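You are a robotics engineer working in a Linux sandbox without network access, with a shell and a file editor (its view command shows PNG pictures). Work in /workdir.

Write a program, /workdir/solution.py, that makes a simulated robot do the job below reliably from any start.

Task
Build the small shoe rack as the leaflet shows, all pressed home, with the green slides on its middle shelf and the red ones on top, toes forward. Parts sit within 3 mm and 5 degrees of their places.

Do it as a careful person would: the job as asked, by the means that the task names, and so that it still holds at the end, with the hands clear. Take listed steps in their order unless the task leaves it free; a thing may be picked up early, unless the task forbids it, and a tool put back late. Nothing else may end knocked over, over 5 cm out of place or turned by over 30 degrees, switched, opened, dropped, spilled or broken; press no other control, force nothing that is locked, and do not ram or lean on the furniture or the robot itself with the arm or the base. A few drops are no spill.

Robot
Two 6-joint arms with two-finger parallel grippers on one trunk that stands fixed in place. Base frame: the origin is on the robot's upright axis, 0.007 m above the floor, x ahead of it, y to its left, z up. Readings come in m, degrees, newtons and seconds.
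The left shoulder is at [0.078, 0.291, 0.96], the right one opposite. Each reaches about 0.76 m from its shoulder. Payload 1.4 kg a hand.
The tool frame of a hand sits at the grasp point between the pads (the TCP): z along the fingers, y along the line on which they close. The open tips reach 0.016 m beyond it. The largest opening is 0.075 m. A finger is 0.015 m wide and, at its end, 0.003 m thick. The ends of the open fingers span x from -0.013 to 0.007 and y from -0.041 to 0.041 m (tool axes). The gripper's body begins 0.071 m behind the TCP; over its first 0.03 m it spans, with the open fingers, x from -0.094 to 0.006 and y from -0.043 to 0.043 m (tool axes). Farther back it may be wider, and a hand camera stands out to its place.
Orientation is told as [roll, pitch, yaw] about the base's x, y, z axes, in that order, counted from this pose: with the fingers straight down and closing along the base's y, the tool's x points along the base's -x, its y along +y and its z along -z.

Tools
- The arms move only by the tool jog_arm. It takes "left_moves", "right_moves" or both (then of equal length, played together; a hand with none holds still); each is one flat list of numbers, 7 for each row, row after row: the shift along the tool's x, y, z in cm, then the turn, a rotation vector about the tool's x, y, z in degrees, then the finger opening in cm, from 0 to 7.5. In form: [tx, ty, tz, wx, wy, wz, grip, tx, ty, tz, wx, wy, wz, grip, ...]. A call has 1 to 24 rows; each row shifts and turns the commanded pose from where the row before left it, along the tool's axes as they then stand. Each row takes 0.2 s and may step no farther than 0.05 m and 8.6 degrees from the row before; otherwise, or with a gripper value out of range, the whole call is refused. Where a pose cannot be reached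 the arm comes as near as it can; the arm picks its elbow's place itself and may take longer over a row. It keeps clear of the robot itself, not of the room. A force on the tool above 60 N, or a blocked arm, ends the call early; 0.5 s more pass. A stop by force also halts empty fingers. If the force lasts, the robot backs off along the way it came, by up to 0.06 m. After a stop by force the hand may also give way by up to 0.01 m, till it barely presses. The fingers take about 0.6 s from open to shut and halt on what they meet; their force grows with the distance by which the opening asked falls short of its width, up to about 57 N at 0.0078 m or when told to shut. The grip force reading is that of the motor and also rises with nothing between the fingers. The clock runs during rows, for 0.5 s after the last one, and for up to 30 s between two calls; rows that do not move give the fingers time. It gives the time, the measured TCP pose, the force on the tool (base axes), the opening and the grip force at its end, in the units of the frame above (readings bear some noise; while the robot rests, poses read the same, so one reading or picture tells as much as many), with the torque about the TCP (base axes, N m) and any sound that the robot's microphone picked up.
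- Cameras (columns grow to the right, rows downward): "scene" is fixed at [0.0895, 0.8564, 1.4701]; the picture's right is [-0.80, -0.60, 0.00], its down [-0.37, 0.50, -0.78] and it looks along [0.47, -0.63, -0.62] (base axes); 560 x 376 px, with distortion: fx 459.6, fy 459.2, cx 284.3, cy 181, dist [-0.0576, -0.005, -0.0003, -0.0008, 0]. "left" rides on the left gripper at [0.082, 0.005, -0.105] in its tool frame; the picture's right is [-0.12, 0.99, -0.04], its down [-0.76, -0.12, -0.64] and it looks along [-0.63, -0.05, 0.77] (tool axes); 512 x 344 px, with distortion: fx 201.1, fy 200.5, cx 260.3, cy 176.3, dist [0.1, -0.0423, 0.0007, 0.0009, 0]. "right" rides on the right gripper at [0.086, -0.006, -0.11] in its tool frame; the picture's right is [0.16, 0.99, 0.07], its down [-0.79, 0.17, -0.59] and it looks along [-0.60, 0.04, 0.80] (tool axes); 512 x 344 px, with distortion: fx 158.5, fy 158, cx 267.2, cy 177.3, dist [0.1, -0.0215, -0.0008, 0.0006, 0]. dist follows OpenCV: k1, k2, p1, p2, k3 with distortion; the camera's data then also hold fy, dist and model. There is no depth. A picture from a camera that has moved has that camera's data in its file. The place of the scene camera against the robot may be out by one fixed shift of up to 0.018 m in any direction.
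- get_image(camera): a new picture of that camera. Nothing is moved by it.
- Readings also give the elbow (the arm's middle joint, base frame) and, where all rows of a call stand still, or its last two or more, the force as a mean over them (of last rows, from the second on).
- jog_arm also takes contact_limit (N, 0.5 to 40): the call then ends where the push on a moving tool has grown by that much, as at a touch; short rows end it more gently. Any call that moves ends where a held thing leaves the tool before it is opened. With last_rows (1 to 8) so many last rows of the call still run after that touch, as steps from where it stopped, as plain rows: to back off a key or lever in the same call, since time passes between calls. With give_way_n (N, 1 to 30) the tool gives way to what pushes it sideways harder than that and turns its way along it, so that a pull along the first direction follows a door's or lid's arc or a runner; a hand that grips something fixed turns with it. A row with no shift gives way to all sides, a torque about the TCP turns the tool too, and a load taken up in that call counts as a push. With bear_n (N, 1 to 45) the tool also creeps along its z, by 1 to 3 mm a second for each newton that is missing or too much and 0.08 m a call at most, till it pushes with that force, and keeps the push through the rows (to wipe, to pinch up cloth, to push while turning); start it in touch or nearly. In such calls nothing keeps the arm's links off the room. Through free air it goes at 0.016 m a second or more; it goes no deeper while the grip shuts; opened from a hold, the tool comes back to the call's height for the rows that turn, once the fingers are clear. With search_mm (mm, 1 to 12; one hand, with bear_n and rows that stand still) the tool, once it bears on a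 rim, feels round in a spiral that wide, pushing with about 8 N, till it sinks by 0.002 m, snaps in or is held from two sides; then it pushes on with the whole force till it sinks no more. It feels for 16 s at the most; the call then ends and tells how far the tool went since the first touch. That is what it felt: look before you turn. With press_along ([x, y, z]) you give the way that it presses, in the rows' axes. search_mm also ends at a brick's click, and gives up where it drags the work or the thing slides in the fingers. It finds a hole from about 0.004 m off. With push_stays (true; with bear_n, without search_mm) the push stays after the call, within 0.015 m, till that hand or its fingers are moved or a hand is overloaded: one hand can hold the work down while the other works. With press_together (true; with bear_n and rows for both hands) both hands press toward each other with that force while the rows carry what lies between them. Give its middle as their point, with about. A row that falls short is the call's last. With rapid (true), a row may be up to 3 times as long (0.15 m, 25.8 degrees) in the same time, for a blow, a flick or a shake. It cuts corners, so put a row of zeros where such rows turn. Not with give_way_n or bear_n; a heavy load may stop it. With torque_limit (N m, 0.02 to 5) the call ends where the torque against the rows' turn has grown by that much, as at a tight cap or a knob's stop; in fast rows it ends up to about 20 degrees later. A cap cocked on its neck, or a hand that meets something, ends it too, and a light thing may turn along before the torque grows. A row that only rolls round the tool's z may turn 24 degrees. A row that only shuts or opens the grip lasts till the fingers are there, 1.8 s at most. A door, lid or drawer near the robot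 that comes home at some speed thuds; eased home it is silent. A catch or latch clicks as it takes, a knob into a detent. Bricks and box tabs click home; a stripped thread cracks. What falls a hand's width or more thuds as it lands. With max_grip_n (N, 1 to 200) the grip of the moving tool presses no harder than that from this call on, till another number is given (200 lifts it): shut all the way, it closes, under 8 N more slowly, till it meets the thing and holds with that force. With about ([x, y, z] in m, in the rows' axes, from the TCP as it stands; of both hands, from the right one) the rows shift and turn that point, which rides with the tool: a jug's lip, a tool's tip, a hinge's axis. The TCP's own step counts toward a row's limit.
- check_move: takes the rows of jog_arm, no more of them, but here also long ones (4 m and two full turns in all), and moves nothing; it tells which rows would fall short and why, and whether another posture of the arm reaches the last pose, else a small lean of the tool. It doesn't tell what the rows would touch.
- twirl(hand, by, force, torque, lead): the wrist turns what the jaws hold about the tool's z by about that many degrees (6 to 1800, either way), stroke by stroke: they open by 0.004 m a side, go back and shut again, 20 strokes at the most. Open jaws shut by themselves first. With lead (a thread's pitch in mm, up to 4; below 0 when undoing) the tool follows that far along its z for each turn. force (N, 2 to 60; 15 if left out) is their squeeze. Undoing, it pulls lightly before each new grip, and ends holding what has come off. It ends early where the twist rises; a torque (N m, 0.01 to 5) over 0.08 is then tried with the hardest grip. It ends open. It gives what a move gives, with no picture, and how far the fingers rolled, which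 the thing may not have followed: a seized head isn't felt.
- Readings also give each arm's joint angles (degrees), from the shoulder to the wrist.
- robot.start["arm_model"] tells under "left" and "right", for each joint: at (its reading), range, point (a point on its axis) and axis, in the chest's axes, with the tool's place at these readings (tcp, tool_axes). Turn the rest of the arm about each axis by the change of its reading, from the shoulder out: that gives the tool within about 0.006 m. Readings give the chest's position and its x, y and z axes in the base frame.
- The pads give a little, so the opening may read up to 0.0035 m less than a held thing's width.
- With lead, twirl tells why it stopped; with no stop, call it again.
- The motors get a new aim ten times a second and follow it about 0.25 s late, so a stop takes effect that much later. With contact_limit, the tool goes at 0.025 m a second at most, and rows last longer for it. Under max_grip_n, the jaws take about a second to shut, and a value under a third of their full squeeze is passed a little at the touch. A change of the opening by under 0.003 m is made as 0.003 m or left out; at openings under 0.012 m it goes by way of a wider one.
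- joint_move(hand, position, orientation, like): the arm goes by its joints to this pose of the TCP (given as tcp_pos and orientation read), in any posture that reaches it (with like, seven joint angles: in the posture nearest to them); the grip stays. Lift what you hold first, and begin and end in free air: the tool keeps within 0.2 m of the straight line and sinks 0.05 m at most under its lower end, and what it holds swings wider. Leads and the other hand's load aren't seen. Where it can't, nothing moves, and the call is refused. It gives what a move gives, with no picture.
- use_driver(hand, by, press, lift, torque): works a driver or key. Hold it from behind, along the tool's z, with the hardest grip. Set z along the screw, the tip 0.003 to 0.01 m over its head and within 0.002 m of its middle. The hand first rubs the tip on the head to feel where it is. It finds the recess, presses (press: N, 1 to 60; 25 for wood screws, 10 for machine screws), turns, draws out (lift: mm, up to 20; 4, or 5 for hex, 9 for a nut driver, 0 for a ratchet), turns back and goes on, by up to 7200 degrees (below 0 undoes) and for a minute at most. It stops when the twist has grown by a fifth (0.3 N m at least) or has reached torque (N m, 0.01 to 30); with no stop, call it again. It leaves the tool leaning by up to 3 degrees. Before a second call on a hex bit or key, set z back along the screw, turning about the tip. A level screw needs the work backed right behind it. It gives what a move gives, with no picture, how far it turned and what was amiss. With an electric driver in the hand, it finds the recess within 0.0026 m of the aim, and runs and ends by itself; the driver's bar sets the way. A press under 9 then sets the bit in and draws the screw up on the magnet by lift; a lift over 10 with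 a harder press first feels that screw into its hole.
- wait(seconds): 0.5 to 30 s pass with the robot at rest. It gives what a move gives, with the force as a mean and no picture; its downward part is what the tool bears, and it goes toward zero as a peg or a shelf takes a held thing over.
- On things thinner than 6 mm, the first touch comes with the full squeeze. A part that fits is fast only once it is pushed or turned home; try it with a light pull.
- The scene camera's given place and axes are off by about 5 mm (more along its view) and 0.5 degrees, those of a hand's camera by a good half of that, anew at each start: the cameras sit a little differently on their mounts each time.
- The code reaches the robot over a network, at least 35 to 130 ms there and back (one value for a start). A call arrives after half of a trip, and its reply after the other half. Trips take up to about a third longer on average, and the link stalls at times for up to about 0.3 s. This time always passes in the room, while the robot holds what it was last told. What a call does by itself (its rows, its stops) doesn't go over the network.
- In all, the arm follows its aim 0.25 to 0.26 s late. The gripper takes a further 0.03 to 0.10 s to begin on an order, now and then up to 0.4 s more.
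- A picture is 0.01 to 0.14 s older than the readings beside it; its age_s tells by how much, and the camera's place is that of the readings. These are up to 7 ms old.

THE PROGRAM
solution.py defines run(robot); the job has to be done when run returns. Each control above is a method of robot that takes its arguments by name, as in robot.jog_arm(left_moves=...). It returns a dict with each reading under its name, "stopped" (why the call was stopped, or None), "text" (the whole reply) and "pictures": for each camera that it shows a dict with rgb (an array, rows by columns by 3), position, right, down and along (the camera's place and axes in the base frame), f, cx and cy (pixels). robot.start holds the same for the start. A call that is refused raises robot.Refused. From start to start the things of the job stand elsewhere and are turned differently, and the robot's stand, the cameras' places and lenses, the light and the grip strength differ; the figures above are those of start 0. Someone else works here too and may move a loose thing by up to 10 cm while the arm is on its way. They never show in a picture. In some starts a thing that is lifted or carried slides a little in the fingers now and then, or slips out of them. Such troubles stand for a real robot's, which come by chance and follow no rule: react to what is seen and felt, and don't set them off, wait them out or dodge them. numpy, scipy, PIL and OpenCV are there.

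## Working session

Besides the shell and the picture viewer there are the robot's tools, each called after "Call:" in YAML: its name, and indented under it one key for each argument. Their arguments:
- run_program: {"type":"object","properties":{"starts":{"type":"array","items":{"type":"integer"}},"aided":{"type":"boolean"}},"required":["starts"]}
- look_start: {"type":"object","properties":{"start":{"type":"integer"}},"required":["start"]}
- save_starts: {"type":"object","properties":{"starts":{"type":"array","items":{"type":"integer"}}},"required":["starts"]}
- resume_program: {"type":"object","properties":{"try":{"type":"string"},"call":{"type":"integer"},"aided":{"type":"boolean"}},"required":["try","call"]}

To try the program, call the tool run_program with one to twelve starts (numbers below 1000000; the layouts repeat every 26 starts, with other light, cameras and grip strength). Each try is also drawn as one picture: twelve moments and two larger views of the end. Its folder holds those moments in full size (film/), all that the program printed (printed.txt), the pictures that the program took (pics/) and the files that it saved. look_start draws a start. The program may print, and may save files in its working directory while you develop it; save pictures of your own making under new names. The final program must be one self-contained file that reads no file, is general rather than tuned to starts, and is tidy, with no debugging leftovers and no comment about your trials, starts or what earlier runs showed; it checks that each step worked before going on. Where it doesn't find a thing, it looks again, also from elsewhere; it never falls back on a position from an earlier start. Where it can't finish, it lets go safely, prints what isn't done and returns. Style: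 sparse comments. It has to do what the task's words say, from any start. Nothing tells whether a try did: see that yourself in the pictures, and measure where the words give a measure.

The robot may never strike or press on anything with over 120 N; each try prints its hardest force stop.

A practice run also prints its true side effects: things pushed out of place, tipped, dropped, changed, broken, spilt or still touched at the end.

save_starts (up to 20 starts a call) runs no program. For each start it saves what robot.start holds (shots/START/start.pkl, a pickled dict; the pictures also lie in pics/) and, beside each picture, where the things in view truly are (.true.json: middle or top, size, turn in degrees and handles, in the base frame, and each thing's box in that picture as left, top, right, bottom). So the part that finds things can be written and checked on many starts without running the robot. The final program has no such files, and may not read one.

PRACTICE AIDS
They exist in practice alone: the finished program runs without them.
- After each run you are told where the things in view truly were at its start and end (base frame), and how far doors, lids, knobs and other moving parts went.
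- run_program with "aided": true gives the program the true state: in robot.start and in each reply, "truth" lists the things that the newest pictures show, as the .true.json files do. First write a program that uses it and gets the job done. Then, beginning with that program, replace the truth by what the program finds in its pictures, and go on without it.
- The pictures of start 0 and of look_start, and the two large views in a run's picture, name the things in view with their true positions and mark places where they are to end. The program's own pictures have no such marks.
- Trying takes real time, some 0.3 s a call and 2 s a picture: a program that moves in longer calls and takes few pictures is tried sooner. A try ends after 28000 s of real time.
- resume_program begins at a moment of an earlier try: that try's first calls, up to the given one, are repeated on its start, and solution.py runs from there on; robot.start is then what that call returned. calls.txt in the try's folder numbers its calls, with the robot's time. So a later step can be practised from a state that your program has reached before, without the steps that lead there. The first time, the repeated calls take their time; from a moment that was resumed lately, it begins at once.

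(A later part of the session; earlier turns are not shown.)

```bash
cd /workdir && cat src/shapes.py src/cam.py
```

```text
# ---------------------------------------------------------------- shapes, at their nominal size

SHELF_HALF, SHELF_HEIGHT, PLATE, SKIRT = np.array([0.1476, 0.0726]), 0.030, 0.004, 0.017
BOSS_AT, BOSS_RADIUS, SOCKET_RADIUS, SOCKET_DEPTH = np.array([0.1376, 0.0625]), 0.0124, 0.0084, 0.012
CORNERS = np.array([[-1, 1, 0], [1, 1, 0], [-1, -1, 0], [1, -1, 0]]) * np.r_[BOSS_AT, 0]
SLOT_PITCH, RIM_AT = np.array([0.0564, 0.0255]), 0.0659
HUBS = np.array([[-0.0868, 0, 0], [0.0868, 0, 0]])
TUBE_RADIUS, TUBE_LENGTH = 0.008, 0.127
STOREY = TUBE_LENGTH + SHELF_HEIGHT - 2 * SOCKET_DEPTH
BLOCK_HALF, BLOCK_HEIGHT = np.array([0.13, 0.042]), 0.026
BLOCK_HOLES = np.array([[x, y, 0.006] for x in (-0.105, -0.035, 0.035, 0.105) for y in (-0.024, 0.024)])
SLIDE_HALF, SLIDE_WIDTH, SLIDE_HEIGHT, SOLE, STRAP = 0.0675, 0.056, 0.0505, 0.015, (-0.0038, 0.0376)
SLIDE_AT = 0.056


def ring(radius, z, n=24):
    a = np.linspace(0, 2 * np.pi, n, endpoint=False)
    return np.stack([radius * np.cos(a), radius * np.sin(a), np.full(n, z)], 1)


def box_corners(low, high):
    return np.array(list(itertools.product(*zip(low, high))), float)


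def silhouette(pieces, eye, step):
    """Outline of convex pieces seen from eye. Rows: point, tangent, outward direction, wall depth."""
    ahead = unit(np.vstack(pieces).mean(0) - eye)
    across = np.linalg.svd(ahead[None])[2][1:]

    def flat(P):
        return np.float32(1000 * (P - eye) @ across.T / np.maximum((P - eye) @ ahead, 1e-3)[:, None])

    hulls = [piece[cv2.convexHull(flat(piece), returnPoints=False)[:, 0]] for piece in pieces]
    rows = []
    for hull in hulls:
        sides = np.roll(hull, -1, 0) - hull
        run = np.r_[0, np.cumsum(length(np.cross(sides, unit(hull - eye))))]
        at = np.interp(np.arange(step / 2, run[-1], step), run, np.arange(len(run)))
        k = at.astype(int)
        P = hull[k] + (at - k)[:, None] * sides[k]
        out = unit(np.cross(sides[k], P - eye))
        out *= np.sign((out * (P - hull.mean(0))).sum(1))[:, None]
        keep = np.ones(len(P), bool)
        for other in (flat(h) for h in hulls if h is not hull):
            a, b = flat(P + 0.0005 * out)[:, None] - other, np.roll(other, -1, 0) - other
            turn = a[..., 0] * b[:, 1] - a[..., 1] * b[:, 0]
            keep &= (turn > 0).any(1) & (turn < 0).any(1)
        rows.append(np.c_[P, unit(sides[k]), out, np.zeros(len(P))][keep])
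    return np.vstack(rows)


def shelf_pattern():
    """Edges of a shelf's top face, in the rows of silhouette."""
    rows = []

    def line(a, b, out, n, wall=PLATE):
        rows.extend([*np.add(a, t * np.subtract(b, a)), *out, wall] for t in (np.arange(n) + 0.5) / n)

    def arc(centre, radius, a, b, n, way, wall=PLATE):
        for u in rz(a + (b - a) * (np.arange(n) + 0.5) / n)[:, :2, 0]:
            rows.append([*(centre + radius * u), *(way * u), wall])

    long, wide, fillet = 0.0239, 0.00815, 0.0074
    for x, y in np.array(list(itertools.product(range(-1, 2), range(-2, 3)))) * SLOT_PITCH:
        line((x, y + wide), (x + long - fillet, y + wide), (0, -1), 3)
        arc((x + long - fillet, y + wide - fillet), fillet, 0, 90, 3, -1)
    fan = HUBS[1, :2]
    for inner, outer, a, b in ((0.0105, 0.0253, 0, 90), (0.0343, 0.0493, 0, 45), (0.0343, 0.0493, 45, 90)):
        arc(fan, outer, a + (b - a) / 4, b - (b - a) / 4, 4, -1)
        if b - a < 90:
            arc(fan, inner, a + 14, b - 14, 2, 1)
        for angle, way in ((a, 1), (b, -1)):
            u, v = rz(angle)[:2, 0], way * rz(angle)[:2, 1]
            line(fan + u * (inner + 0.004) + v * 0.0038, fan + u * (outer - 0.004) + v * 0.0038, v, 2)
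    line((0, SHELF_HALF[1]), (0.128, SHELF_HALF[1]), (0, 1), 16, SKIRT)
    line((SHELF_HALF[0], 0), (SHELF_HALF[0], 0.053), (1, 0), 8, SKIRT)
    arc(BOSS_AT, BOSS_RADIUS, -25, 115, 6, 1, SHELF_HEIGHT)
    x, y, u, v, wall = np.vstack([np.array(rows) * [i, j, i, j, 1] for i in (1, -1) for j in (1, -1)]).T
    return np.stack([x, y, 0 * x, -v, u, 0 * x, u, v, 0 * x, wall], 1)


def slide_pieces():
    """Heel, toe and strap."""
    arc = rz(np.arange(0, 111, 10))[:, :2, 0]
    under, over = np.array([0.0024, 0.0003, 0.0058]), np.array([0.0152, 0.0122, 0.0154])
    layers = (under, 0.0014), (under + 0.0025, 0), (over, 0), (over + 0.0025, 0.0038)
    sole = [[[x, side * y, np.interp(x, [-0.067, 0.03, 0.067], heights)] for heights, inset in layers for side in (1, -1)
             for x, y in [*([at, 0] + arc * [np.sign(at) * (long - inset), wide - inset]), (-0.02, 0.0237 - inset)]]
            for at, long, wide in ((-0.0421, 0.025, 0.0232), (0.0383, 0.0284, 0.0269))]
    strap = [[x, side * 0.0279 * y, 0.0049 + rise * z] for y, z in np.abs(arc[:10]) ** 0.8 for side in (1, -1)
             for x, rise in zip(STRAP, (0.0453, 0.0368))]
    return [np.array(piece) for piece in sole + [strap]]


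class Shape:
    """Edges to look for, and boxes (low, high corner) that hide or stop other things."""

    def __init__(self, pieces, step, inset, boxes, pattern=None):
        self.pieces, self.step, self.inset, self.pattern = pieces, step, inset, pattern
        self.boxes = np.array(boxes, float)
        self.middle = (self.boxes[:, 0].min(0) + self.boxes[:, 1].max(0)) / 2
        grids = [combinations(*[np.linspace(a, b, int((b - a) / 0.03) + 2) for a, b in box.T]) for box in self.boxes]
        self.points = np.vstack([np.stack(g, 1) for g in grids])
        marks = self.points if pattern is None else pattern[:, :3]
        self.marks = marks[np.random.default_rng(0).permutation(len(marks))[:40]]

    def edges(self, eye, squash=1.0):
        if self.pattern is not None and eye[2] > 0.12 * length(eye):
            return self.pattern
        return silhouette([piece * [1, squash, 1] for piece in self.pieces], eye, self.step)


PLATE_BOX = [[*-SHELF_HALF, -SKIRT], [*SHELF_HALF, 0]]
BLOCK_BOX = [[*-BLOCK_HALF, 0], [*BLOCK_HALF, BLOCK_HEIGHT]]
BOSS = np.vstack([ring(BOSS_RADIUS, 0), ring(BOSS_RADIUS, -SHELF_HEIGHT)])
SHELF = Shape([box_corners(*PLATE_BOX)] + [c + BOSS for c in CORNERS], 0.003, 0.0035,
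              [PLATE_BOX] + [[c - [0.011, 0.011, SHELF_HEIGHT], c + [0.011, 0.011, 0]] for c in CORNERS], shelf_pattern())
TUBE = Shape([np.vstack([ring(TUBE_RADIUS, 0), ring(TUBE_RADIUS, TUBE_LENGTH)])], 0.002, 0.002,
             [[[-0.0075, -0.0075, 0], [0.0075, 0.0075, TUBE_LENGTH]]])
BLOCK = Shape([box_corners(*BLOCK_BOX)], 0.003, 0.004, [BLOCK_BOX])
SLIDE = Shape(slide_pieces(), 0.0025, 0.005, [[[-SLIDE_HALF, -0.022, 0], [SLIDE_HALF, 0.022, SOLE]],
                                             [[STRAP[0], -0.027, 0], [STRAP[1], 0.027, 0.032]],
                                             [[STRAP[0], -0.018, 0], [STRAP[1], 0.018, SLIDE_HEIGHT]]])

# A finger's sections along the tool's z: where its back edge lies and how thick it is at its front.
FINGER_Z = np.array([-0.072, -0.056, -0.040, -0.020, -0.008, 0.0, 0.007, 0.013, 0.016])
FINGER_BACK = np.array([-0.068, -0.056, -0.0437, -0.0304, -0.023, -0.0178, -0.0114, -0.0059, -0.002])
FINGER_THICK = np.array([0.029, 0.028, 0.0198, 0.0111, 0.0069, 0.0057, 0.0045, 0.0034, 0.003])
FINGER_FRONT = 0.005
FINGERTIP = np.array([0.003, 0, 0.016])
FINGER_GAP = np.array([[x, 0, z] for z, back in zip(FINGER_Z[::2], FINGER_BACK[::2]) for x in (back, FINGER_FRONT)])
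FINGER_BALLS, UPPER_ARM_BALLS = 36, slice(-13, -8)


def finger_edges(width):
    z = np.linspace(-0.039, 0.0125, 24)
    rows = []
    for side in (1, -1):
        back = np.stack([np.interp(z, FINGER_Z, FINGER_BACK), 0 * z + side * width / 2, z], 1)
        outer = np.stack([0 * z + FINGER_FRONT, side * (width / 2 + np.interp(z, FINGER_Z, FINGER_THICK)), z], 1)
        for P, way in ((back, -side), (outer, side)):
            rows.append(np.c_[P, unit(np.gradient(P, axis=0)), np.tile([0, way, 0, 0], (len(z), 1))])
        rows.append([[0.0043, side * (width / 2 + 0.0013), 0.016, 0, 1, 0, 0.6, 0, 0.8, 0]] * 3)
    return np.vstack(rows)


def hand_pieces(width):
    """Convex pieces of a hand that its own camera sees."""
    pieces = [box_corners((-0.094, -0.052, -0.094), (0.006, 0.052, -0.066)),
              box_corners((-0.08, -0.04, -0.16), (-0.004, 0.04, -0.09))]
    for side in (1, -1):
        y = side * width / 2
        cuts = np.array([[[back, y, z], [FINGER_FRONT, y, z], [FINGER_FRONT, y + side * thick, z]]
                         for z, back, thick in zip(FINGER_Z, FINGER_BACK, FINGER_THICK)])
        pieces += [cuts[:4].reshape(-1, 3), cuts[3:].reshape(-1, 3)]
    return pieces


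def hand_balls(width, camera):
    """Balls (x, y, z, radius) that fill a hand."""
    balls = []
    for z in (0.0135, 0.005, -0.006, -0.019, -0.035, -0.057):
        back, thick = np.interp(z, FINGER_Z, FINGER_BACK), np.interp(z, FINGER_Z, FINGER_THICK)
        for x, r in ((FINGER_FRONT - thick / 2, thick / 2), (back / 2, thick / 3), (back + thick / 4, thick / 4)):
            balls += [[x, side * (width / 2 + r), z, r + 0.001] for side in (1, -1)]
    balls += [[x, y, -0.085, 0.018] for x in (-0.08, -0.044, -0.008) for y in (-0.034, 0, 0.034)]
    balls += [[-0.044, 0, z, 0.036] for z in (-0.11, -0.14)]
    balls += [[*(camera + [0.006, 0, -0.008]), 0.021]]
    balls += [[x, 0, -0.112, 0.01] for x in (0.01, 0.035, 0.06)]
    return np.array(balls)


def link_balls(joints, axes):
    """Centres and radii of balls that fill an arm's links."""
    _, shoulder, elbow, fore, wrist, _ = np.moveaxis(joints, -2, 0)
    ahead, motor = unit(fore - elbow), 0.06 * axes[..., 4, :]
    crook = elbow + 0.045 * ahead + 0.05 * np.cross(ahead, axes[..., 1, :])
    centres = [shoulder + t * (elbow - shoulder) for t in (0.2, 0.4, 0.6, 0.8, 1)]
    centres += [crook + t * (fore - crook) for t in (0, 0.25, 0.5, 0.75, 1)]
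    centres += [wrist, wrist + motor, (fore + wrist) / 2 + motor]
    return np.stack(centres, -2), np.array([0.046] * 7 + [0.04] * 6)


# ---------------------------------------------------------------- pictures

TINTS = {"blue": (-0.6, 0.3, 1.0), "cream": (0.6, 0.3, 0.1), "pink": (0.9, -0.6, 0.4),
         "green": (-0.8, 1.4, -0.6), "red": (1.0, -0.9, -0.1), "wood": (0.8, 0.4, -1.2), "pale": (0.2, 0.4, 0.4)}
VIVID, IVORY = ("green", "red"), np.float32([0.61, 0.6, 0.518])


class View:
    """One picture, its lens and the camera's pose as the robot reports it."""

    def __init__(self, camera, picture):
        self.camera = camera
        self.rgb = np.ascontiguousarray(picture["rgb"], np.uint8)
        self.h, self.w = self.rgb.shape[:2]
        u, _, vt = np.linalg.svd(np.array([picture["right"], picture["down"], picture["along"]], float).T)
        self.T = pose(u @ vt, picture["position"])
        self.f = np.float32([picture["f"], picture.get("fy", picture["f"])])
        self.c = np.float32([picture["cx"], picture["cy"]])
        self.dist = [float(k) for k in picture.get("dist", np.zeros(5))]
        self.soft = cv2.GaussianBlur(self.rgb.astype(np.float32), (0, 0), 0.6)
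        self.mask = np.zeros((self.h, self.w), np.uint8)
        r = np.linspace(0, 3, 600)
        bent = self.bend(r, 0 * r, r * r)[0]
        self.rim = float(r[np.argmax(np.r_[np.diff(bent) < 0.002, True])] ** 2)

    def bend(self, x, y, r2):
        k1, k2, p1, p2, k3 = self.dist
        k = 1 + r2 * (k1 + r2 * (k2 + r2 * k3))
        return x * k + 2 * p1 * x * y + p2 * (r2 + 2 * x * x), y * k + p1 * (r2 + 2 * y * y) + 2 * p2 * x * y

    def project(self, P):
        """Pixels of points (camera axes) and whether they lie in the picture."""
        z = np.maximum(P[..., 2], 1e-3)
        x, y = np.clip(P[..., 0] / z, -9, 9), np.clip(P[..., 1] / z, -9, 9)
        r2 = x * x + y * y
        u, v = self.bend(x, y, np.minimum(r2, self.rim))
        u, v = u * self.f[0] + self.c[0], v * self.f[1] + self.c[1]
        inside = (u > 3) & (v > 3) & (u < self.w - 4) & (v < self.h - 4)
        return np.stack([u, v], -1), inside & (z > 0.01) & (r2 < 0.9 * self.rim)

    def cover(self, pieces):
        for piece in pieces:
            cv2.fillConvexPoly(self.mask, cv2.convexHull(np.int32(self.project(piece)[0])), 255)
        self.mask = cv2.dilate(self.mask, np.ones((9, 9), np.uint8))

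    def shows(self, P):
        uv, inside = self.project(P)
        return uv, inside & (sample(self.mask, uv) == 0)

    def tinted(self, colour):
        """How much of a colour each pixel has; for a vivid one, whatever the shade. With no colour: less shade, more hue."""
        if colour is None:
            return 2 * self.soft - 1.4 * (self.soft @ IVORY)[..., None] * IVORY
        image = self.soft @ np.float32(TINTS[colour])
        return 300 * image / (self.soft.sum(2) + 30) if colour in VIVID else image


def sample(image, uv):
    flat = np.asarray(uv, np.float32).reshape(-1, 2)
    n = len(flat)
    grid = np.zeros((n + -n % 512 or 512, 2), np.float32)
    grid[:n] = flat
    out = cv2.remap(image, grid.reshape(-1, 512, 2), None, cv2.INTER_LINEAR, borderMode=cv2.BORDER_REPLICATE)
    return out.reshape(len(grid), -1)[:n].reshape(uv.shape[:-1] + image.shape[2:])


def edge_frame(view, T, edges):
    """Pixels of edge points, outward normals there, and how a shift of each point moves it along its normal."""
    P = apply(T, edges[:, :3])
    uv = view.project(P)[0]
    flow = (view.project(P[:, None] + 1e-4 * T[:3, :3].T)[0] - uv[:, None]) / 1e-4
    along = unit(np.einsum("ni,nij->nj", edges[:, 3:6], flow))
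    normal = np.stack([along[:, 1], -along[:, 0]], 1)
    slope = np.einsum("nij,nj->ni", flow, normal)
    way = np.where((slope * edges[:, 6:9]).sum(1) < 0, -1, 1)[:, None]
    return uv, normal * way, slope * way


def find_edges(image, uv, normal, reach, floor):
    """Offset along each normal to where a one-channel image falls most, or a colour image changes most."""
    reach = reach[:, None]
    most = np.ceil(reach.max()) + 1.5
    steps = np.arange(-most, most + 0.1, 0.5)
    line, aside = uv[:, None] + steps[:, None] * normal[:, None], (normal[:, ::-1] * [0.8, -0.8])[:, None]
    profile = (sample(image, line + aside) + sample(image, line - aside)) / 2
    fall = profile[:, :-2] - profile[:, 2:]
    if fall.ndim == 3:
        fall = length(fall)
    a, b, c, at = fall[:, :-2], fall[:, 1:-1], fall[:, 2:], steps[2:-2]
    merit = b * ((b >= a) & (b > c) & (np.abs(at) <= reach)) * (1 - 0.6 * (at / reach) ** 2)
    i, k = np.arange(len(uv)), merit.argmax(1)
    a, b, c = a[i, k], b[i, k], c[i, k]
    offset = at[k] + 0.25 * (a - c) / np.minimum(a - 2 * b + c, -1e-6)
    found = (merit[i, k] > 0) & (b > floor)
    return np.where(found, offset, 0), found * np.clip(b / (3 * floor), 0, 1)


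def contrast(view, image, poses, pairs):
    """For each pose, how plainly the inner points of the pairs stand out from the outer ones."""
    uv, ok = view.shows(apply(np.float32(poses), pairs))
    inner, outer = np.split(sample(image, uv), 2, 1)
    if image.ndim == 3:
        merit = np.tanh(length(inner - outer) / 40) - 0.2
    else:
        merit = np.tanh((inner - outer) / (0.15 * np.abs(inner) + 8))
    return (merit * np.logical_and(*np.split(ok, 2, 1))).mean(1)


def likely_shifts(view, image, T, spread, blur, edges, inset, rng):
    """The few shifts of pose T, drawn from its spread, that suit the picture best."""
    edges = edges[rng.permutation(len(edges))[:140]]
    pairs = np.float32(np.vstack([edges[:, :3] + way * inset * edges[:, 6:9] for way in (-1, 1)]))
    root = np.linalg.cholesky(spread).T

    def merit(Z):
        return contrast(view, image, T @ twist(Z @ root), pairs) - 0.004 * (Z * Z).sum(1)

    Z = np.vstack([np.zeros(6), 1.3 * rng.normal(size=(int(np.clip(200 * blur ** 2, 80, 3000)), 6))])
    score = merit(Z)
    keep = int(np.clip(5 * blur, 3, 24))
    for step in np.geomspace(0.5, min(0.25, 0.2 / blur), 3 if blur < 1 else 6):
        Z = Z[np.argsort(-score)[:keep]]
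        tries = Z[:, None] + step * rng.normal(size=(len(Z), 30, 6)) * (np.arange(30) > 0)[:, None]
        score = merit(tries.reshape(-1, 6)).reshape(len(Z), -1)
        Z, score = tries[np.arange(len(Z)), score.argmax(1)], score.max(1)
        keep = max(3, keep * 3 // 4)
    return Z[np.argsort(-score)[:1 if blur < 1 else 3]] @ root


class Fit:
    """A shift of pose T that puts a shape's edges on the picture's, its information, and the share of edges met."""

    EDGE_NOISE, SHARED_NOISE, FAINTEST = 0.5, 0.1, 2.5

    def __init__(self, view, image, T, spread, visible_edges, start, coarse=False):
        self.count, self.share = 0, 0.0
        # Two further unknowns: how far blur moves every edge, and how much of a thin wall counts to the top.
        prior = np.diag([0.0] * 6 + [1 / 0.25 ** 2, 1 / 0.2 ** 2])
        prior[:6, :6] = inv(spread)
        usual = np.r_[np.zeros(7), 0.25]
        x = np.r_[start, usual[6:]]
        for reach in (5, 3.5, 2.5, 1.5, 1.5):
            at = T @ twist(x)
            edges = visible_edges(at)
            if len(edges) < 12:
                return
            uv, normal, slope = edge_frame(view, at, edges)
            span = np.clip((slope * edges[:, 6:9]).sum(1) * 0.008, 1.5, reach)
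            offset, weight = find_edges(image, uv, normal, span, self.FAINTEST)
            if coarse:
                offset += 0.3 + find_edges(view.soft, uv + (offset[:, None] + 0.3) * normal, normal, 0 * span + 1.5, self.FAINTEST)[0]
            wall = np.maximum(-slope[:, 2] * edges[:, 9], 0)
            J = np.c_[slope @ rot(x[3:6]).T, np.cross(edges[:, :3], slope), np.ones(len(uv)), wall * np.exp(-(wall / 3) ** 2)]
            offset -= J[:, 6:] @ x[6:]
            step, noise = np.zeros(8), self.EDGE_NOISE ** 2 + len(uv) * self.SHARED_NOISE ** 2
            for width in (1.0, 0.5, 0.3, 0.25):
                w = weight / (1 + ((offset - J @ step) / max(reach * width, 0.6)) ** 2) ** 2 / noise
                info = J.T @ (J * w[:, None]) + prior
                step = np.linalg.solve(info, J.T @ (w * offset) - prior @ (x - usual))
            x += step
        self.met = (weight > 0) & (np.abs(offset - J @ step) < np.maximum(0.0005 * length(slope), 0.8))
        self.count, self.share = self.met.sum(), self.met.mean()
        self.shift, self.spread, self.pose = x[:6], inv(info)[:6, :6], T @ twist(x)
        self.surprise = np.sqrt(x[:6] @ prior[:6, :6] @ x[:6])
        self.edges, self.uv, self.normal = edges, uv, normal
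```

```bash
cd /workdir && cat src/plan.py src/devhooks.py x1.py lg.sh off.py sheet.py
```

```text
# ---------------------------------------------------------------- choosing grips and places

NEVER, NARROW = 1000.0, 0.005
SAME = {TUBE: np.array([flip @ pose(rz(a)) for flip in (np.eye(4), pose(rx(180), TUBE_LENGTH * UP)) for a in range(0, 360, 15)]),
        SHELF: pose(rz([0, 180])), SLIDE: np.eye(4)[None]}


class Grip:
    """A hand's pose in a thing, the opening to come with, the width that it holds, and its drawback."""

    def __init__(self, T, opening, width, cost):
        self.T, self.opening, self.width, self.cost = T, opening, width, cost


def grips_for(shape, s):
    if shape is TUBE:
        return [Grip(pose(tool_axes(0, tilt), (TUBE_LENGTH * s - 0.016) * UP) @ shift(z=-short), 0.04, 2 * TUBE_RADIUS * s,
                     400 * short + (tilt < 0)) for tilt in range(-90, 91, 6) for short in (0, 0.008)]
    if shape is SLIDE:
        strap = [Grip(pose(tool_axes(heading, tilt), np.array([0.017 + way * back, 0, 0.024]) * s), OPEN, SLIDE_WIDTH * s,
                      abs(tilt - 15) / 40 + 60 * back)
                 for heading, way in ((0, -1), (180, 1)) for tilt in (-20, 0, 15, 25, *range(33, 75, 4)) for back in (0, 0.012)]
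        aslant = [Grip(pose(rx(lean) @ tool_axes(heading, tilt), (x * s, 0, 0.029)), OPEN, SLIDE_WIDTH * s, 6 + abs(lean) / 3)
                  for heading, x in ((0, 0.011), (180, 0.023)) for tilt in (0, 15, 30, 38, 46) for lean in (-16, -8, 8, 16)]
        heel = [Grip(pose(tool_axes(0, tilt), (x * s, 0, 0.005)) @ shift(*-FINGERTIP), OPEN, 0.047 * s, 12)
                for x in (-0.02, -0.036) for tilt in range(20, 50, 5)]
        return strap + aslant + heel
    rim = [Grip(pose(tool_axes(heading, tilt), (0, RIM_AT * s, 0)), 0.026, 0.0134 * s, abs(tilt - 15) / 40)
           for heading in (0, 180) for tilt in range(-18, 55, 3)]
    edge = [Grip(pose(tool_axes(heading, 90) @ rz(roll), np.array([x, 0.002 - SHELF_HALF[1], -SKIRT / 2]) * s), 0.04, SKIRT * s,
                 1 + abs(heading - 90) / 60 + 15 * abs(x))
            for heading in range(45, 136, 15) for roll in (-90, 90) for x in (-0.05, 0, 0.05)]
    rib = [Grip(pose(tool_axes(heading, tilt), (SLOT_PITCH[0] / 2 * s, heading / 90 * (tilt - 21) * 0.00018, -0.009)) @ shift(-0.0015, 0, -0.016),
                0.03, 0.008 * s, 12 + abs(tilt - 21) / 40) for heading in (-90, 90) for tilt in range(0, 55, 3)]
    return rim + edge + rib


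def way_off(T):
    """The way that a hand leaves a grip: up, or backwards if one finger is under the other."""
    return np.where(np.abs(T[..., 2, 1:2]) < 0.7, UP, -T[..., :3, 2])


def backed(T, distance):
    return pose(T[..., :3, :3], T[..., :3, 3] + np.asarray(distance)[..., None] * way_off(T))


class Planner:
    def __init__(self, world):
        self.world = world

    def grips(self, thing, hand):
        """The grips at which the hand's body stays off the thing itself."""
        s = self.world.size
        body = hand_balls(OPEN, self.world.mount[hand][:3, 3])[FINGER_BALLS:]
        grips = grips_for(thing.shape, s)
        centres = apply(np.array([grip.T for grip in grips]), body[:, :3])
        room = np.min([box_distance(centres, box * s) for box in thing.shape.boxes], 0) - body[:, 3]
        return [grip for grip, free in zip(grips, room.min(1)) if free > 0.006]

    def rate(self, hand, poses, opening, skip=(), bearing_on=None):
        """Cost of each hand pose, by the room for the joints and round the arm, there and on the way in."""
        world, flat = self.world, poses.reshape(-1, 4, 4)
        cost, live = np.zeros(len(flat)), np.flatnonzero(inverse(hand, flat)[1] > -20)
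        boxes = world.boxes(skip)
        for distance in (0, 0.04):
            if not len(live):
                break
            q, room = world.joints_for(hand, backed(flat[live], distance))
            if bearing_on is not None and not distance:
                give = yielding(hand, q, apply(flat[live], bearing_on[None])[:, 0])
                cost[live] += 3 * length(give[:, 3:])
                room = np.minimum(room, 10 + joint_room(q + 45 * give))
            live, q, room = live[room > 4], q[room > 4], room[room > 4]
            centres, radii = world.balls(hand, q, opening)
            radii[:FINGER_BALLS] -= 0.006
            clear = clearance(centres, radii, *boxes, world.floor)
            cost[live] += 8 / np.minimum(room, 30) + 0.012 / np.clip(clear, 0.001, 0.025) + (q[:, 0] / 70) ** 4
            live = live[clear > 0.006]
        result = np.full(len(flat), NEVER)
        result[live] = cost[live]
        return result.reshape(poses.shape[:-2])

    def rate_grips(self, hand, thing, places, grips, pressing=False):
        """Costs by place, grip and way round."""
        turns = scaled(SAME[thing.shape], self.world.size)
        poses = places[..., None, None, :, :] @ turns @ np.array([grip.T for grip in grips])[:, None]
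        bearing_on = np.zeros(3) if pressing and thing.shape is TUBE else None
        cost = self.rate(hand, poses, max(grip.width for grip in grips) + NARROW, [thing], bearing_on)
        return cost + np.array([grip.cost / 2 for grip in grips])[:, None]

    def turned(self, thing, grip, way):
        return Grip(scaled(SAME[thing.shape][way], self.world.size) @ grip.T, grip.opening, grip.width, grip.cost)

    def pick(self, things, goal):
        """The hand, thing and grip that get to the goal with the least trouble."""
        options = []
        grips = {hand: self.grips(things[0], hand) for hand in SIDE}
        ahead = {hand: self.rate_grips(hand, things[0], goal, grips[hand], True).min(1) for hand in SIDE}
        if things[0].shape is SLIDE:
            ahead = self.relay(things[0], goal)[0]
        if things[0].shape is SHELF:
            edge = {hand: min(cost for cost, grip in zip(ahead[hand], grips[hand]) if abs(grip.T[2, 1]) > 0.7) for hand in SIDE}
            ahead = {hand: np.minimum(ahead[hand], [4 + edge[OTHER[hand]] + 6 * grip.cost for grip in grips[hand]]) for hand in SIDE}
        for hand, (rank, thing) in itertools.product(SIDE, enumerate(thing for thing in things if thing.placed())):
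            cost = self.rate_grips(hand, thing, self.world.place(thing), grips[hand]) + np.minimum(ahead[hand], 30)[:, None]
            g, way = np.unravel_index(cost.argmin(), cost.shape)
            options.append((cost.min() + 0.6 * (rank // 2), hand, thing, self.turned(thing, grips[hand][g], way)))
        best = min(options, key=lambda option: option[0], default=[NEVER])
        if best[0] >= NEVER:
            raise Trouble(f"no hand can take the {things[0].name}")
        return best[1:]

    def present_grip(self, hand):
        world = self.world
        return Grip(inv(world.relative(world.held(hand), hand)), world.width[hand] + 0.012, world.width[hand], 0)

    def delivery(self, hand, goal):
        """The way round in which the hand can bring what it holds to the goal, or None."""
        thing = self.world.held(hand)
        cost = self.rate_grips(hand, thing, goal, [self.present_grip(hand)], True)[0]
        return SAME[thing.shape][cost.argmin()] if cost.min() < NEVER else None

    def push_options(self, hand, thing, point):
        """Ways for a hand's shut fingers to bear down on a point: cost, pose in the thing, spot of the hand, its arm's balls."""
        world, options = self.world, []
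        ways = [(FINGERTIP, range(0, 88 if thing.shape is SHELF else 43, 3))]
        ways += [(np.array([FINGER_FRONT, 0, z]), [90]) for z in (-0.04, -0.025, -0.01) if thing.shape is TUBE]
        for spot, tilts in ways:
            poses = pose(tool_axes(*combinations(range(-120, 121, 3), tilts)), point) @ shift(*-spot)
            cost = self.rate(hand, shift(z=0.006) @ poses, 0, bearing_on=spot)
            options += [(c, T, spot) for c, T in zip(cost, poses) if c < NEVER]
        return [(cost, inv(world.place(thing)) @ T, spot, world.balls(hand, world.joints_for(hand, T)[0], 0))
                for cost, T, spot in sorted(options, key=lambda option: option[0])[:60]]

    def pushes(self, thing, points):
        """For each of one or two points (the left one first) a hand, its pose in the thing and the spot that bears."""
        choices = []
        for hands in itertools.combinations(SIDE, len(points)):
            options = [[(hand, *option) for option in self.push_options(hand, thing, point)] for hand, point in zip(hands, points)]
            choices += itertools.product(*options)
        for choice in sorted(choices, key=lambda choice: sum(option[1] for option in choice)):
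            if len(choice) == 1 or ball_distance(*choice[0][4], *choice[1][4]) > 0.04:
                return [(hand, T, spot) for hand, _, T, spot, _ in choice]
        raise Trouble(f"no hand can press the {thing.name}")

    def opening(self, hand, thing, grip):
        """The widest opening at which the fingers keep off the things around."""
        world = self.world
        q = world.joints_for(hand, world.place(thing) @ grip.T)[0]
        for opening in np.linspace(grip.opening, grip.width + NARROW, 6):
            centres, radii = world.balls(hand, q, opening)
            if clearance(centres[:FINGER_BALLS], radii[:FINGER_BALLS], *world.boxes([thing]), 0) > 0.002:
                break
        return opening

    def onward(self, hand, thing, places, goal, count):
        """The best grips for the goal, and the costs of taking the thing on to it from each of the places."""
        grips = self.grips(thing, hand)
        there = self.rate_grips(hand, thing, goal, grips, True).min(1)
        best = np.argsort(there)[:np.clip((there < NEVER).sum(), 1, count)]
        grips = [grips[g] for g in best]
        return grips, self.rate_grips(hand, thing, places, grips) + there[best, None]

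    def free(self, thing, places, margin, skip=()):
        points = apply(places, thing.shape.points * self.world.size)
        return clearance(points, 0, *self.world.boxes([thing, *skip]), 0) > margin

    def meeting(self, giver, goal):
        """Where in the air one hand holds a shelf out, and the grip with which the other takes it."""
        world, taker = self.world, OTHER[giver]
        thing, held = world.held(giver), self.present_grip(giver)
        x, y, z, yaw = world.rng.uniform([0.22, -0.4, world.floor + 0.14, -180], [0.6, 0.4, world.floor + 0.42, 180], (60000, 4)).T
        places = shift(x, y, z) @ pose(rz(yaw))
        places = places[(inverse(giver, places @ held.T)[1] > 10) & (apply(places, CORNERS)[..., 0].min(1) > ROBOT_BOX[1, 0])]
        places = places[self.free(thing, places, 0.03)][:500]
        grips, cost = self.onward(taker, thing, places, goal, 70)
        cost += (self.rate(giver, places @ held.T, held.opening, [thing]) + ~self.free(thing, places, 0.05))[:, None, None]
        balls = {hand: hand_balls(0.04, world.mount[hand][:3, 3]) for hand in SIDE}
        poses = SAME[SHELF] @ np.array([grip.T for grip in grips])[:, None]
        apart = ball_distance(apply(poses, balls[taker][:, :3]), balls[taker][:, 3], apply(held.T, balls[giver][:, :3]), balls[giver][:, 3])
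        cost += NEVER * (apart < 0.03) + 0.2 / np.clip(apart, 0.03, 0.06)
        for k, g, way in zip(*np.unravel_index(np.argsort(cost, None)[:(cost < NEVER).sum()], cost.shape)):
            theirs = world.balls(giver, world.joints_for(giver, backed(places[k] @ held.T, [0, 0.04]))[0], 0.04)
            ours = world.balls(taker, world.joints_for(taker, backed(places[k] @ poses[g, way], [0, 0.05]))[0], 0.04)
            if ball_distance(*ours, theirs[0].reshape(-1, 3), np.tile(theirs[1], 2)).min() > 0.03:
                return places[k], self.turned(thing, grips[g], way)
        raise Trouble("the hands can't meet")

    def stations(self, thing):
        """Free places to put a thing down: on the work, on the block or on a shelf."""
        world, n = self.world, 1500
        hull = cv2.convexHull(np.float32(world.ground))
        spots = world.rng.uniform(world.ground.min(0), world.ground.max(0), (n, 2))
        spots = [[*spot, world.floor] for spot in spots if cv2.pointPolygonTest(hull, tuple(spot), False) > 0]
        for support in world.shelves[1:] + [world.block]:
            covered = any(tube.done and tube.parent is support for tube in world.tubes)
            if thing.shape is SLIDE and support.placed() and not covered:
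                top = support.shape.boxes[0, 1] * world.size
                spots += list(apply(world.place(support), top * world.rng.uniform([-0.7, -0.4, 1], [0.7, 0.4, 1], (n // 15, 3))))
        places = pose(rz(world.rng.uniform(0, 360, len(spots))), spots) @ scaled(lying(thing)[0], world.size)
        return places[self.free(thing, shift(z=0.01) @ places, 0.008)]

    def relay(self, thing, goal):
        """Costs of getting to the goal, by way of places to grip anew: for each hand's grips, and for those places."""
        places, direct, here = self.stations(thing), {}, {}
        for hand in SIDE:
            grips = self.grips(thing, hand)
            direct[hand] = self.rate_grips(hand, thing, goal, grips, True).min(-1)
            here[hand] = self.rate_grips(hand, thing, places, grips).min(-1)
        ahead = direct
        for _ in range(3):
            onward = 2 + np.min([(here[hand] + ahead[hand]).min(1) for hand in SIDE], 0)
            ahead = {hand: np.minimum(direct[hand], (here[hand] + onward[:, None]).min(0, initial=NEVER)) for hand in SIDE}
        return ahead, places, onward

    def station(self, hand, goal=None):
        """Where to put down what the hand holds; with a goal, on the way there."""
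        thing = self.world.held(hand)
        places, onward = (self.stations(thing), 0) if goal is None else self.relay(thing, goal)[1:]
        held = self.present_grip(hand)
        cost = onward + self.rate(hand, places @ held.T, held.opening, [thing])
        if not (cost < NEVER).any():
            raise Trouble(f"no place to put the {thing.name} down")
        return places[cost.argmin()]


# ---- dev only
import sys, pickle, time, traceback, copy
np.set_printoptions(precision=4, suppress=True, linewidth=200)
LOG = dict(t=0.0, n=0, truth=[], views=[], calls=[], moves=[])
def log(*a):
    if a[0] != '  view': flush()
    print('[%5.0f #%d]' % (LOG['t'], len(LOG['calls'])), *a, file=open('log.txt', 'a'))
def mm(v): return (np.asarray(v) * 1000).round(1)
def pd(T): d = untwist(T); return '%s %s' % (mm(d[:3]), np.degrees(d[3:]).round(2))
class Spy:
    def __init__(s, r): s.r = r; s.start = r.start; s.Refused = r.Refused; LOG['truth'] = r.start.get('truth') or []; 
    def jog_arm(s, **k):
        r = s.r.jog_arm(**k); LOG['t'] = r['time']
        ex = [l for l in r['text'].split('\n') if not l.startswith(('left_', 'right_', 'time', 'chest', 'stops so', 'stopped')) and 'joints allow' not in l]
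        if ex or r['stopped']: log('ROBOT', r['stopped'], ex)
        LOG['calls'].append({a: b for a, b in r.items() if a not in ('pictures', 'truth', 'text')})
        return r
    def get_image(s, **k):
        r = s.r.get_image(**k); LOG['truth'] = r.get('truth') or []; LOG['calls'].append(k); return r
def state(w):
    ix = lambda p: w.things.index(p) if isinstance(p, Thing) else p
    return dict(x=w.x.copy(), P=w.P.copy(), q=dict(w.q), width=dict(w.width), fences=list(w.fences), ground=getattr(w, 'ground', None), shelves=[ix(t) for t in w.shelves],
                things=[(t.name, t.colour, ix(t.parent), t.T, t.done) for t in w.things])
def flush():
    for v in LOG['views']:
        im = cv2.resize(v.rgb, None, fx=2, fy=2, interpolation=cv2.INTER_CUBIC)
        for ok, f in v.drawn:
            for u, m in zip(f.uv, f.met): cv2.circle(im, tuple(int(a) for a in u * 2 + 1), 1, ((0, 255, 0) if ok else (255, 255, 0)) if m else (255, 0, 0), -1)
        cv2.imwrite('o%03d.jpg' % v.n, (im if v.camera == 'scene' else im[::-1, ::-1])[..., ::-1])
        log('  view', v.n, v.camera, ' '.join(v.notes))
    LOG['views'] = []
def hook():
    ov, om, ol, os_, osend = World.view, World.match, World.locate, World.search, Arms.send
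    def view(w, camera, picture):
        any(u.notes for u in LOG['views']) and flush(); v = ov(w, camera, picture); LOG['n'] += 1; v.n = LOG['n']; v.drawn = []; v.notes = []; LOG['views'].append(v)
        pickle.dump(dict(cam=camera, pic=picture, state=state(w), truth=LOG['truth'], t=LOG['t'], call=len(LOG['calls'])), open('v%03d.pkl' % v.n, 'wb'))
        return v
    def match(w, v, t): w.last = om(w, v, t); return w.last
    def locate(w, v, t, *a, **k):
        r = ol(w, v, t, *a, **k); f = w.last
        if f and hasattr(v, 'notes'):
            v.notes.append('%s%s%d(%d,%.2f,%.1f)' % ('' if r else '!', t.name[:2] if 'block' not in t.name else 'BL', w.things.index(t), f.count, f.share, getattr(f, 'surprise', 0)))
            if f.count: v.drawn.append((r, f))
        return r
    def search(w, v, t, *a, **k):
        r = os_(w, v, t, *a, **k)
        if hasattr(v, 'notes'):
            v.notes.append('S:%s%d=%s' % (t.name[:2], w.things.index(t), r and '%d,%.2f' % (t.fit.count, t.fit.share)))
            if r: v.drawn.append((r, t.fit))
        return r
    def send(a, paths, *r, **k):
        flush(); a0, q0 = dict(a.aim), dict(a.world.q)
        try: osend(a, paths, *r, **k)
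        finally: LOG['moves'] += [(h, sys._getframe(1).f_code.co_name, a0[h], q0[h], a.aim[h], a.world.q[h], np.array(p), a.force[h], LOG['t']) for h, p in paths.items()]
    World.view, World.match, World.locate, World.search, Arms.send = view, match, locate, search, send
def compare(w, truth):
    out = []
    for t in w.known():
        T = w.place(t); c = apply(T, t.shape.middle * w.size)
        o = [u for u in truth if t.name in u['name'] and ('block' in t.name) == ('block' in u['name'])]
        if o and t.shape is not TUBE:
            u = min(o, key=lambda u: length(c - u['centre']))
            out.append('%s %s %.1f' % (t.name[:3], mm(c - u['centre']).round(0), wrap(yaw_of(T) - u['yaw'], 360 if t.shape is SLIDE else 180)))
    return ' | '.join(out)

def set_state(w, d):
    th = lambda p: w.things[p] if isinstance(p, int) else p
    w.x, w.P, w.q, w.width, w.fences, w.ground = d['x'].copy(), d['P'].copy(), dict(d['q']), dict(d['width']), list(d['fences']), d['ground']
    w.shelves = [th(i) for i in d['shelves']]
    for t, (t.name, t.colour, p, t.T, t.done) in zip(w.things, d['things']): t.parent = th(p)
def checkpoint(job, name):
    a = job.arms; log('CHECKPOINT', name)
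    pickle.dump(dict(state=state(job.world), arms={k: v for k, v in vars(a).items() if k not in ('robot', 'world')}, start={k: v for k, v in a.robot.start.items() if k != 'truth'}, call=len(LOG['calls'])), open('c%s.pkl' % name, 'wb'))
def dev_job(robot):
    hook(); robot = Spy(robot)
    if 'RESUME' not in globals():
        job = Job(robot); job.eyes.survey(); flush()
        if robot.start.get('truth'): log(compare(job.world, robot.start['truth']), job.world.size)
        return job
    import base64, zlib
    c = pickle.loads(zlib.decompress(base64.b64decode(RESUME))); robot.start = c['start']; LOG['calls'] = [None] * c['call']
    job = Job(robot)
    for h in SIDE: job.world.mask_hand(job.world.lens[h])
    set_state(job.world, c['state']); vars(job.arms).update(c['arms'])
    return job
def trace(cls, *names):
    def wrap_(f, n):
        def g(s, *a, **k):
            flush(); log('>', n, *[x if isinstance(x, str) else '%s%d' % (x.name, s.world.things.index(x)) if isinstance(x, Thing) else 'tilt %.0f' % (180 - tilt_of(x.T)) if isinstance(x, Grip) else '' for x in a])
            return f(s, *a, **k)
        return g
    for n in names: setattr(cls, n, wrap_(getattr(cls, n), n))
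def finish():
    flush(); pickle.dump(LOG['calls'], open('calls.pkl', 'wb')); pickle.dump(LOG['moves'], open('moves.pkl', 'wb')); print('t %.0f cpu %.0f calls %d' % (LOG['t'], time.process_time(), len(LOG['calls'])))
FIRST, LAST = 0, 14
def run(robot):
    trace(Job, 'take', 'watch', 'release', 'hand_over', 'put_down', 'recover')
    olower = Job.lower
    def lower(j, *a):
        checkpoint(j, 's%d' % n); return olower(j, *a)
    Job.lower = lower; n = -1
    try:
        job = dev_job(robot)
        for n, (name, f, a) in list(enumerate(job.steps()))[FIRST:LAST]:
            checkpoint(job, n); log('STEP', n, name); job.attempt(f, *a)
        checkpoint(job, LAST); job.let_go(); print('DONE')
    except Exception as e: log(traceback.format_exc()); print('FAILED at', n, repr(e))
    print([l.split('TROUBLE')[1].strip()[:50] for l in open('log.txt') if 'TROUBLE' in l][:8])
    finish()
# lg.sh run from to [v]
if [ -z "$4" ]; then F="  view"; else F=XXXX; fi
awk -v a=$2 -v b=$3 '{t=substr($0,2,5)+0} t>=a && t<=b' runs/$1/log.txt | grep -v "CHECKPOINT\|$F" | sed -E 's/ (bl|cr|pi)[0-9]\([0-9]+,(0.9|1.0)[^)]*\)//g' | grep -v "view [0-9]* [a-z]* *$" | cut -c1-150
"""Offline replay helpers."""
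import os,sys
os.environ['MODS']='kin shapes cam world arms eyes plan job devhooks';os.environ['OMP_NUM_THREADS']=os.environ['OPENBLAS_NUM_THREADS']='1'
exec(open('/workdir/dev.py').read())
def log(*a): print(*a)
def job_of(run):
    c=pickle.load(open(sorted(glob.glob(f'runs/{run}/c[0-9s]*.pkl'))[0],'rb'))
    j=Job(type('R',(),dict(start=c['start'])))
    for h in SIDE: j.world.mask_hand(j.world.lens[h])
    return j
def at_view(j,run,n):
    d=pickle.load(open(f'runs/{run}/v{n:03d}.pkl','rb'));set_state(j.world,d['state']);v=j.world.view(d['cam'],d['pic']);v.truth=d['truth'];return v
def overlay(w,v,things=None,k=2,fits=()):
    im=cv2.resize(v.rgb,None,fx=k,fy=k,interpolation=cv2.INTER_CUBIC)
    for t in (w.known() if things is None else things):
        T=scaled(inv(w.camera(v.camera))@w.place(t),1/w.size);uv,ok=v.project(apply(T,t.shape.edges(inv(T)[:3,3])[:,:3]))
        for u in uv[ok]: cv2.circle(im,tuple(int(a) for a in (u+.5)*k),0 if k<3 else 1,(255,0,255),-1)
    for f in fits:
        if f and f.count:
            for u,m in zip(f.uv,f.met): cv2.circle(im,tuple(int(a) for a in (u+.5)*k),1,(0,255,0) if m else (255,0,0),-1)
    cv2.drawContours(im,[c*k for c in cv2.findContours(v.mask,cv2.RETR_LIST,cv2.CHAIN_APPROX_SIMPLE)[0]],-1,(255,255,0))
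    return im if v.camera=='scene' else im[::-1,::-1]
def crop(w,v,th,size=400,extra=None,fit=None):
    T=scaled(inv(w.camera(v.camera))@w.place(th),1/w.size);uv,ok=v.project(apply(T,th.shape.edges(inv(T)[:3,3])[:,:3]))
    c=((uv.min(0)+uv.max(0))/2);r=np.ptp(uv,axis=0).max()*.62;k=size/2/r
    im=cv2.warpAffine(v.rgb,np.array([[k,0,size/2-k*c[0]],[0,k,size/2-k*c[1]]]),(size,size),flags=cv2.INTER_CUBIC)
    im=np.uint8(255*(im/255)**.7)
    if fit is None:
        for u in uv[ok]: cv2.circle(im,tuple(int(round(a)) for a in (u-c)*k+size/2),1,(255,0,255),-1)
    elif fit and fit.count:
        for u,m in zip(fit.uv,fit.met): cv2.circle(im,tuple(int(round(a)) for a in (u-c)*k+size/2),1,(0,0,255) if m else (255,0,255),-1)
    return im if v.camera=='scene' else im[::-1,::-1]
def tile(ims,c=4):
    ims=list(ims)+[ims[0]*0]*(-len(ims)%c);cv2.imwrite('v/a.png',np.vstack([np.hstack(ims[i:i+c]) for i in range(0,len(ims),c)])[...,::-1])
import sys,cv2,numpy as np,glob
ims=[];cols=2;W=800
for a in sys.argv[1:]:
    if a.startswith('c='): cols=int(a[2:]);W=1600//cols
    elif 'start' in a: d='runs/'+a
    else: ims.append(cv2.imread('%s/o%03d.jpg'%(d,int(a))))
ims=[cv2.resize(i,(W,W*344//512),interpolation=cv2.INTER_AREA) for i in ims];ims+=[ims[0]*0]*(-len(ims)%cols)
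cv2.imwrite('v/a.png',np.vstack([np.hstack(ims[i:i+cols]) for i in range(0,len(ims),cols)]))
```

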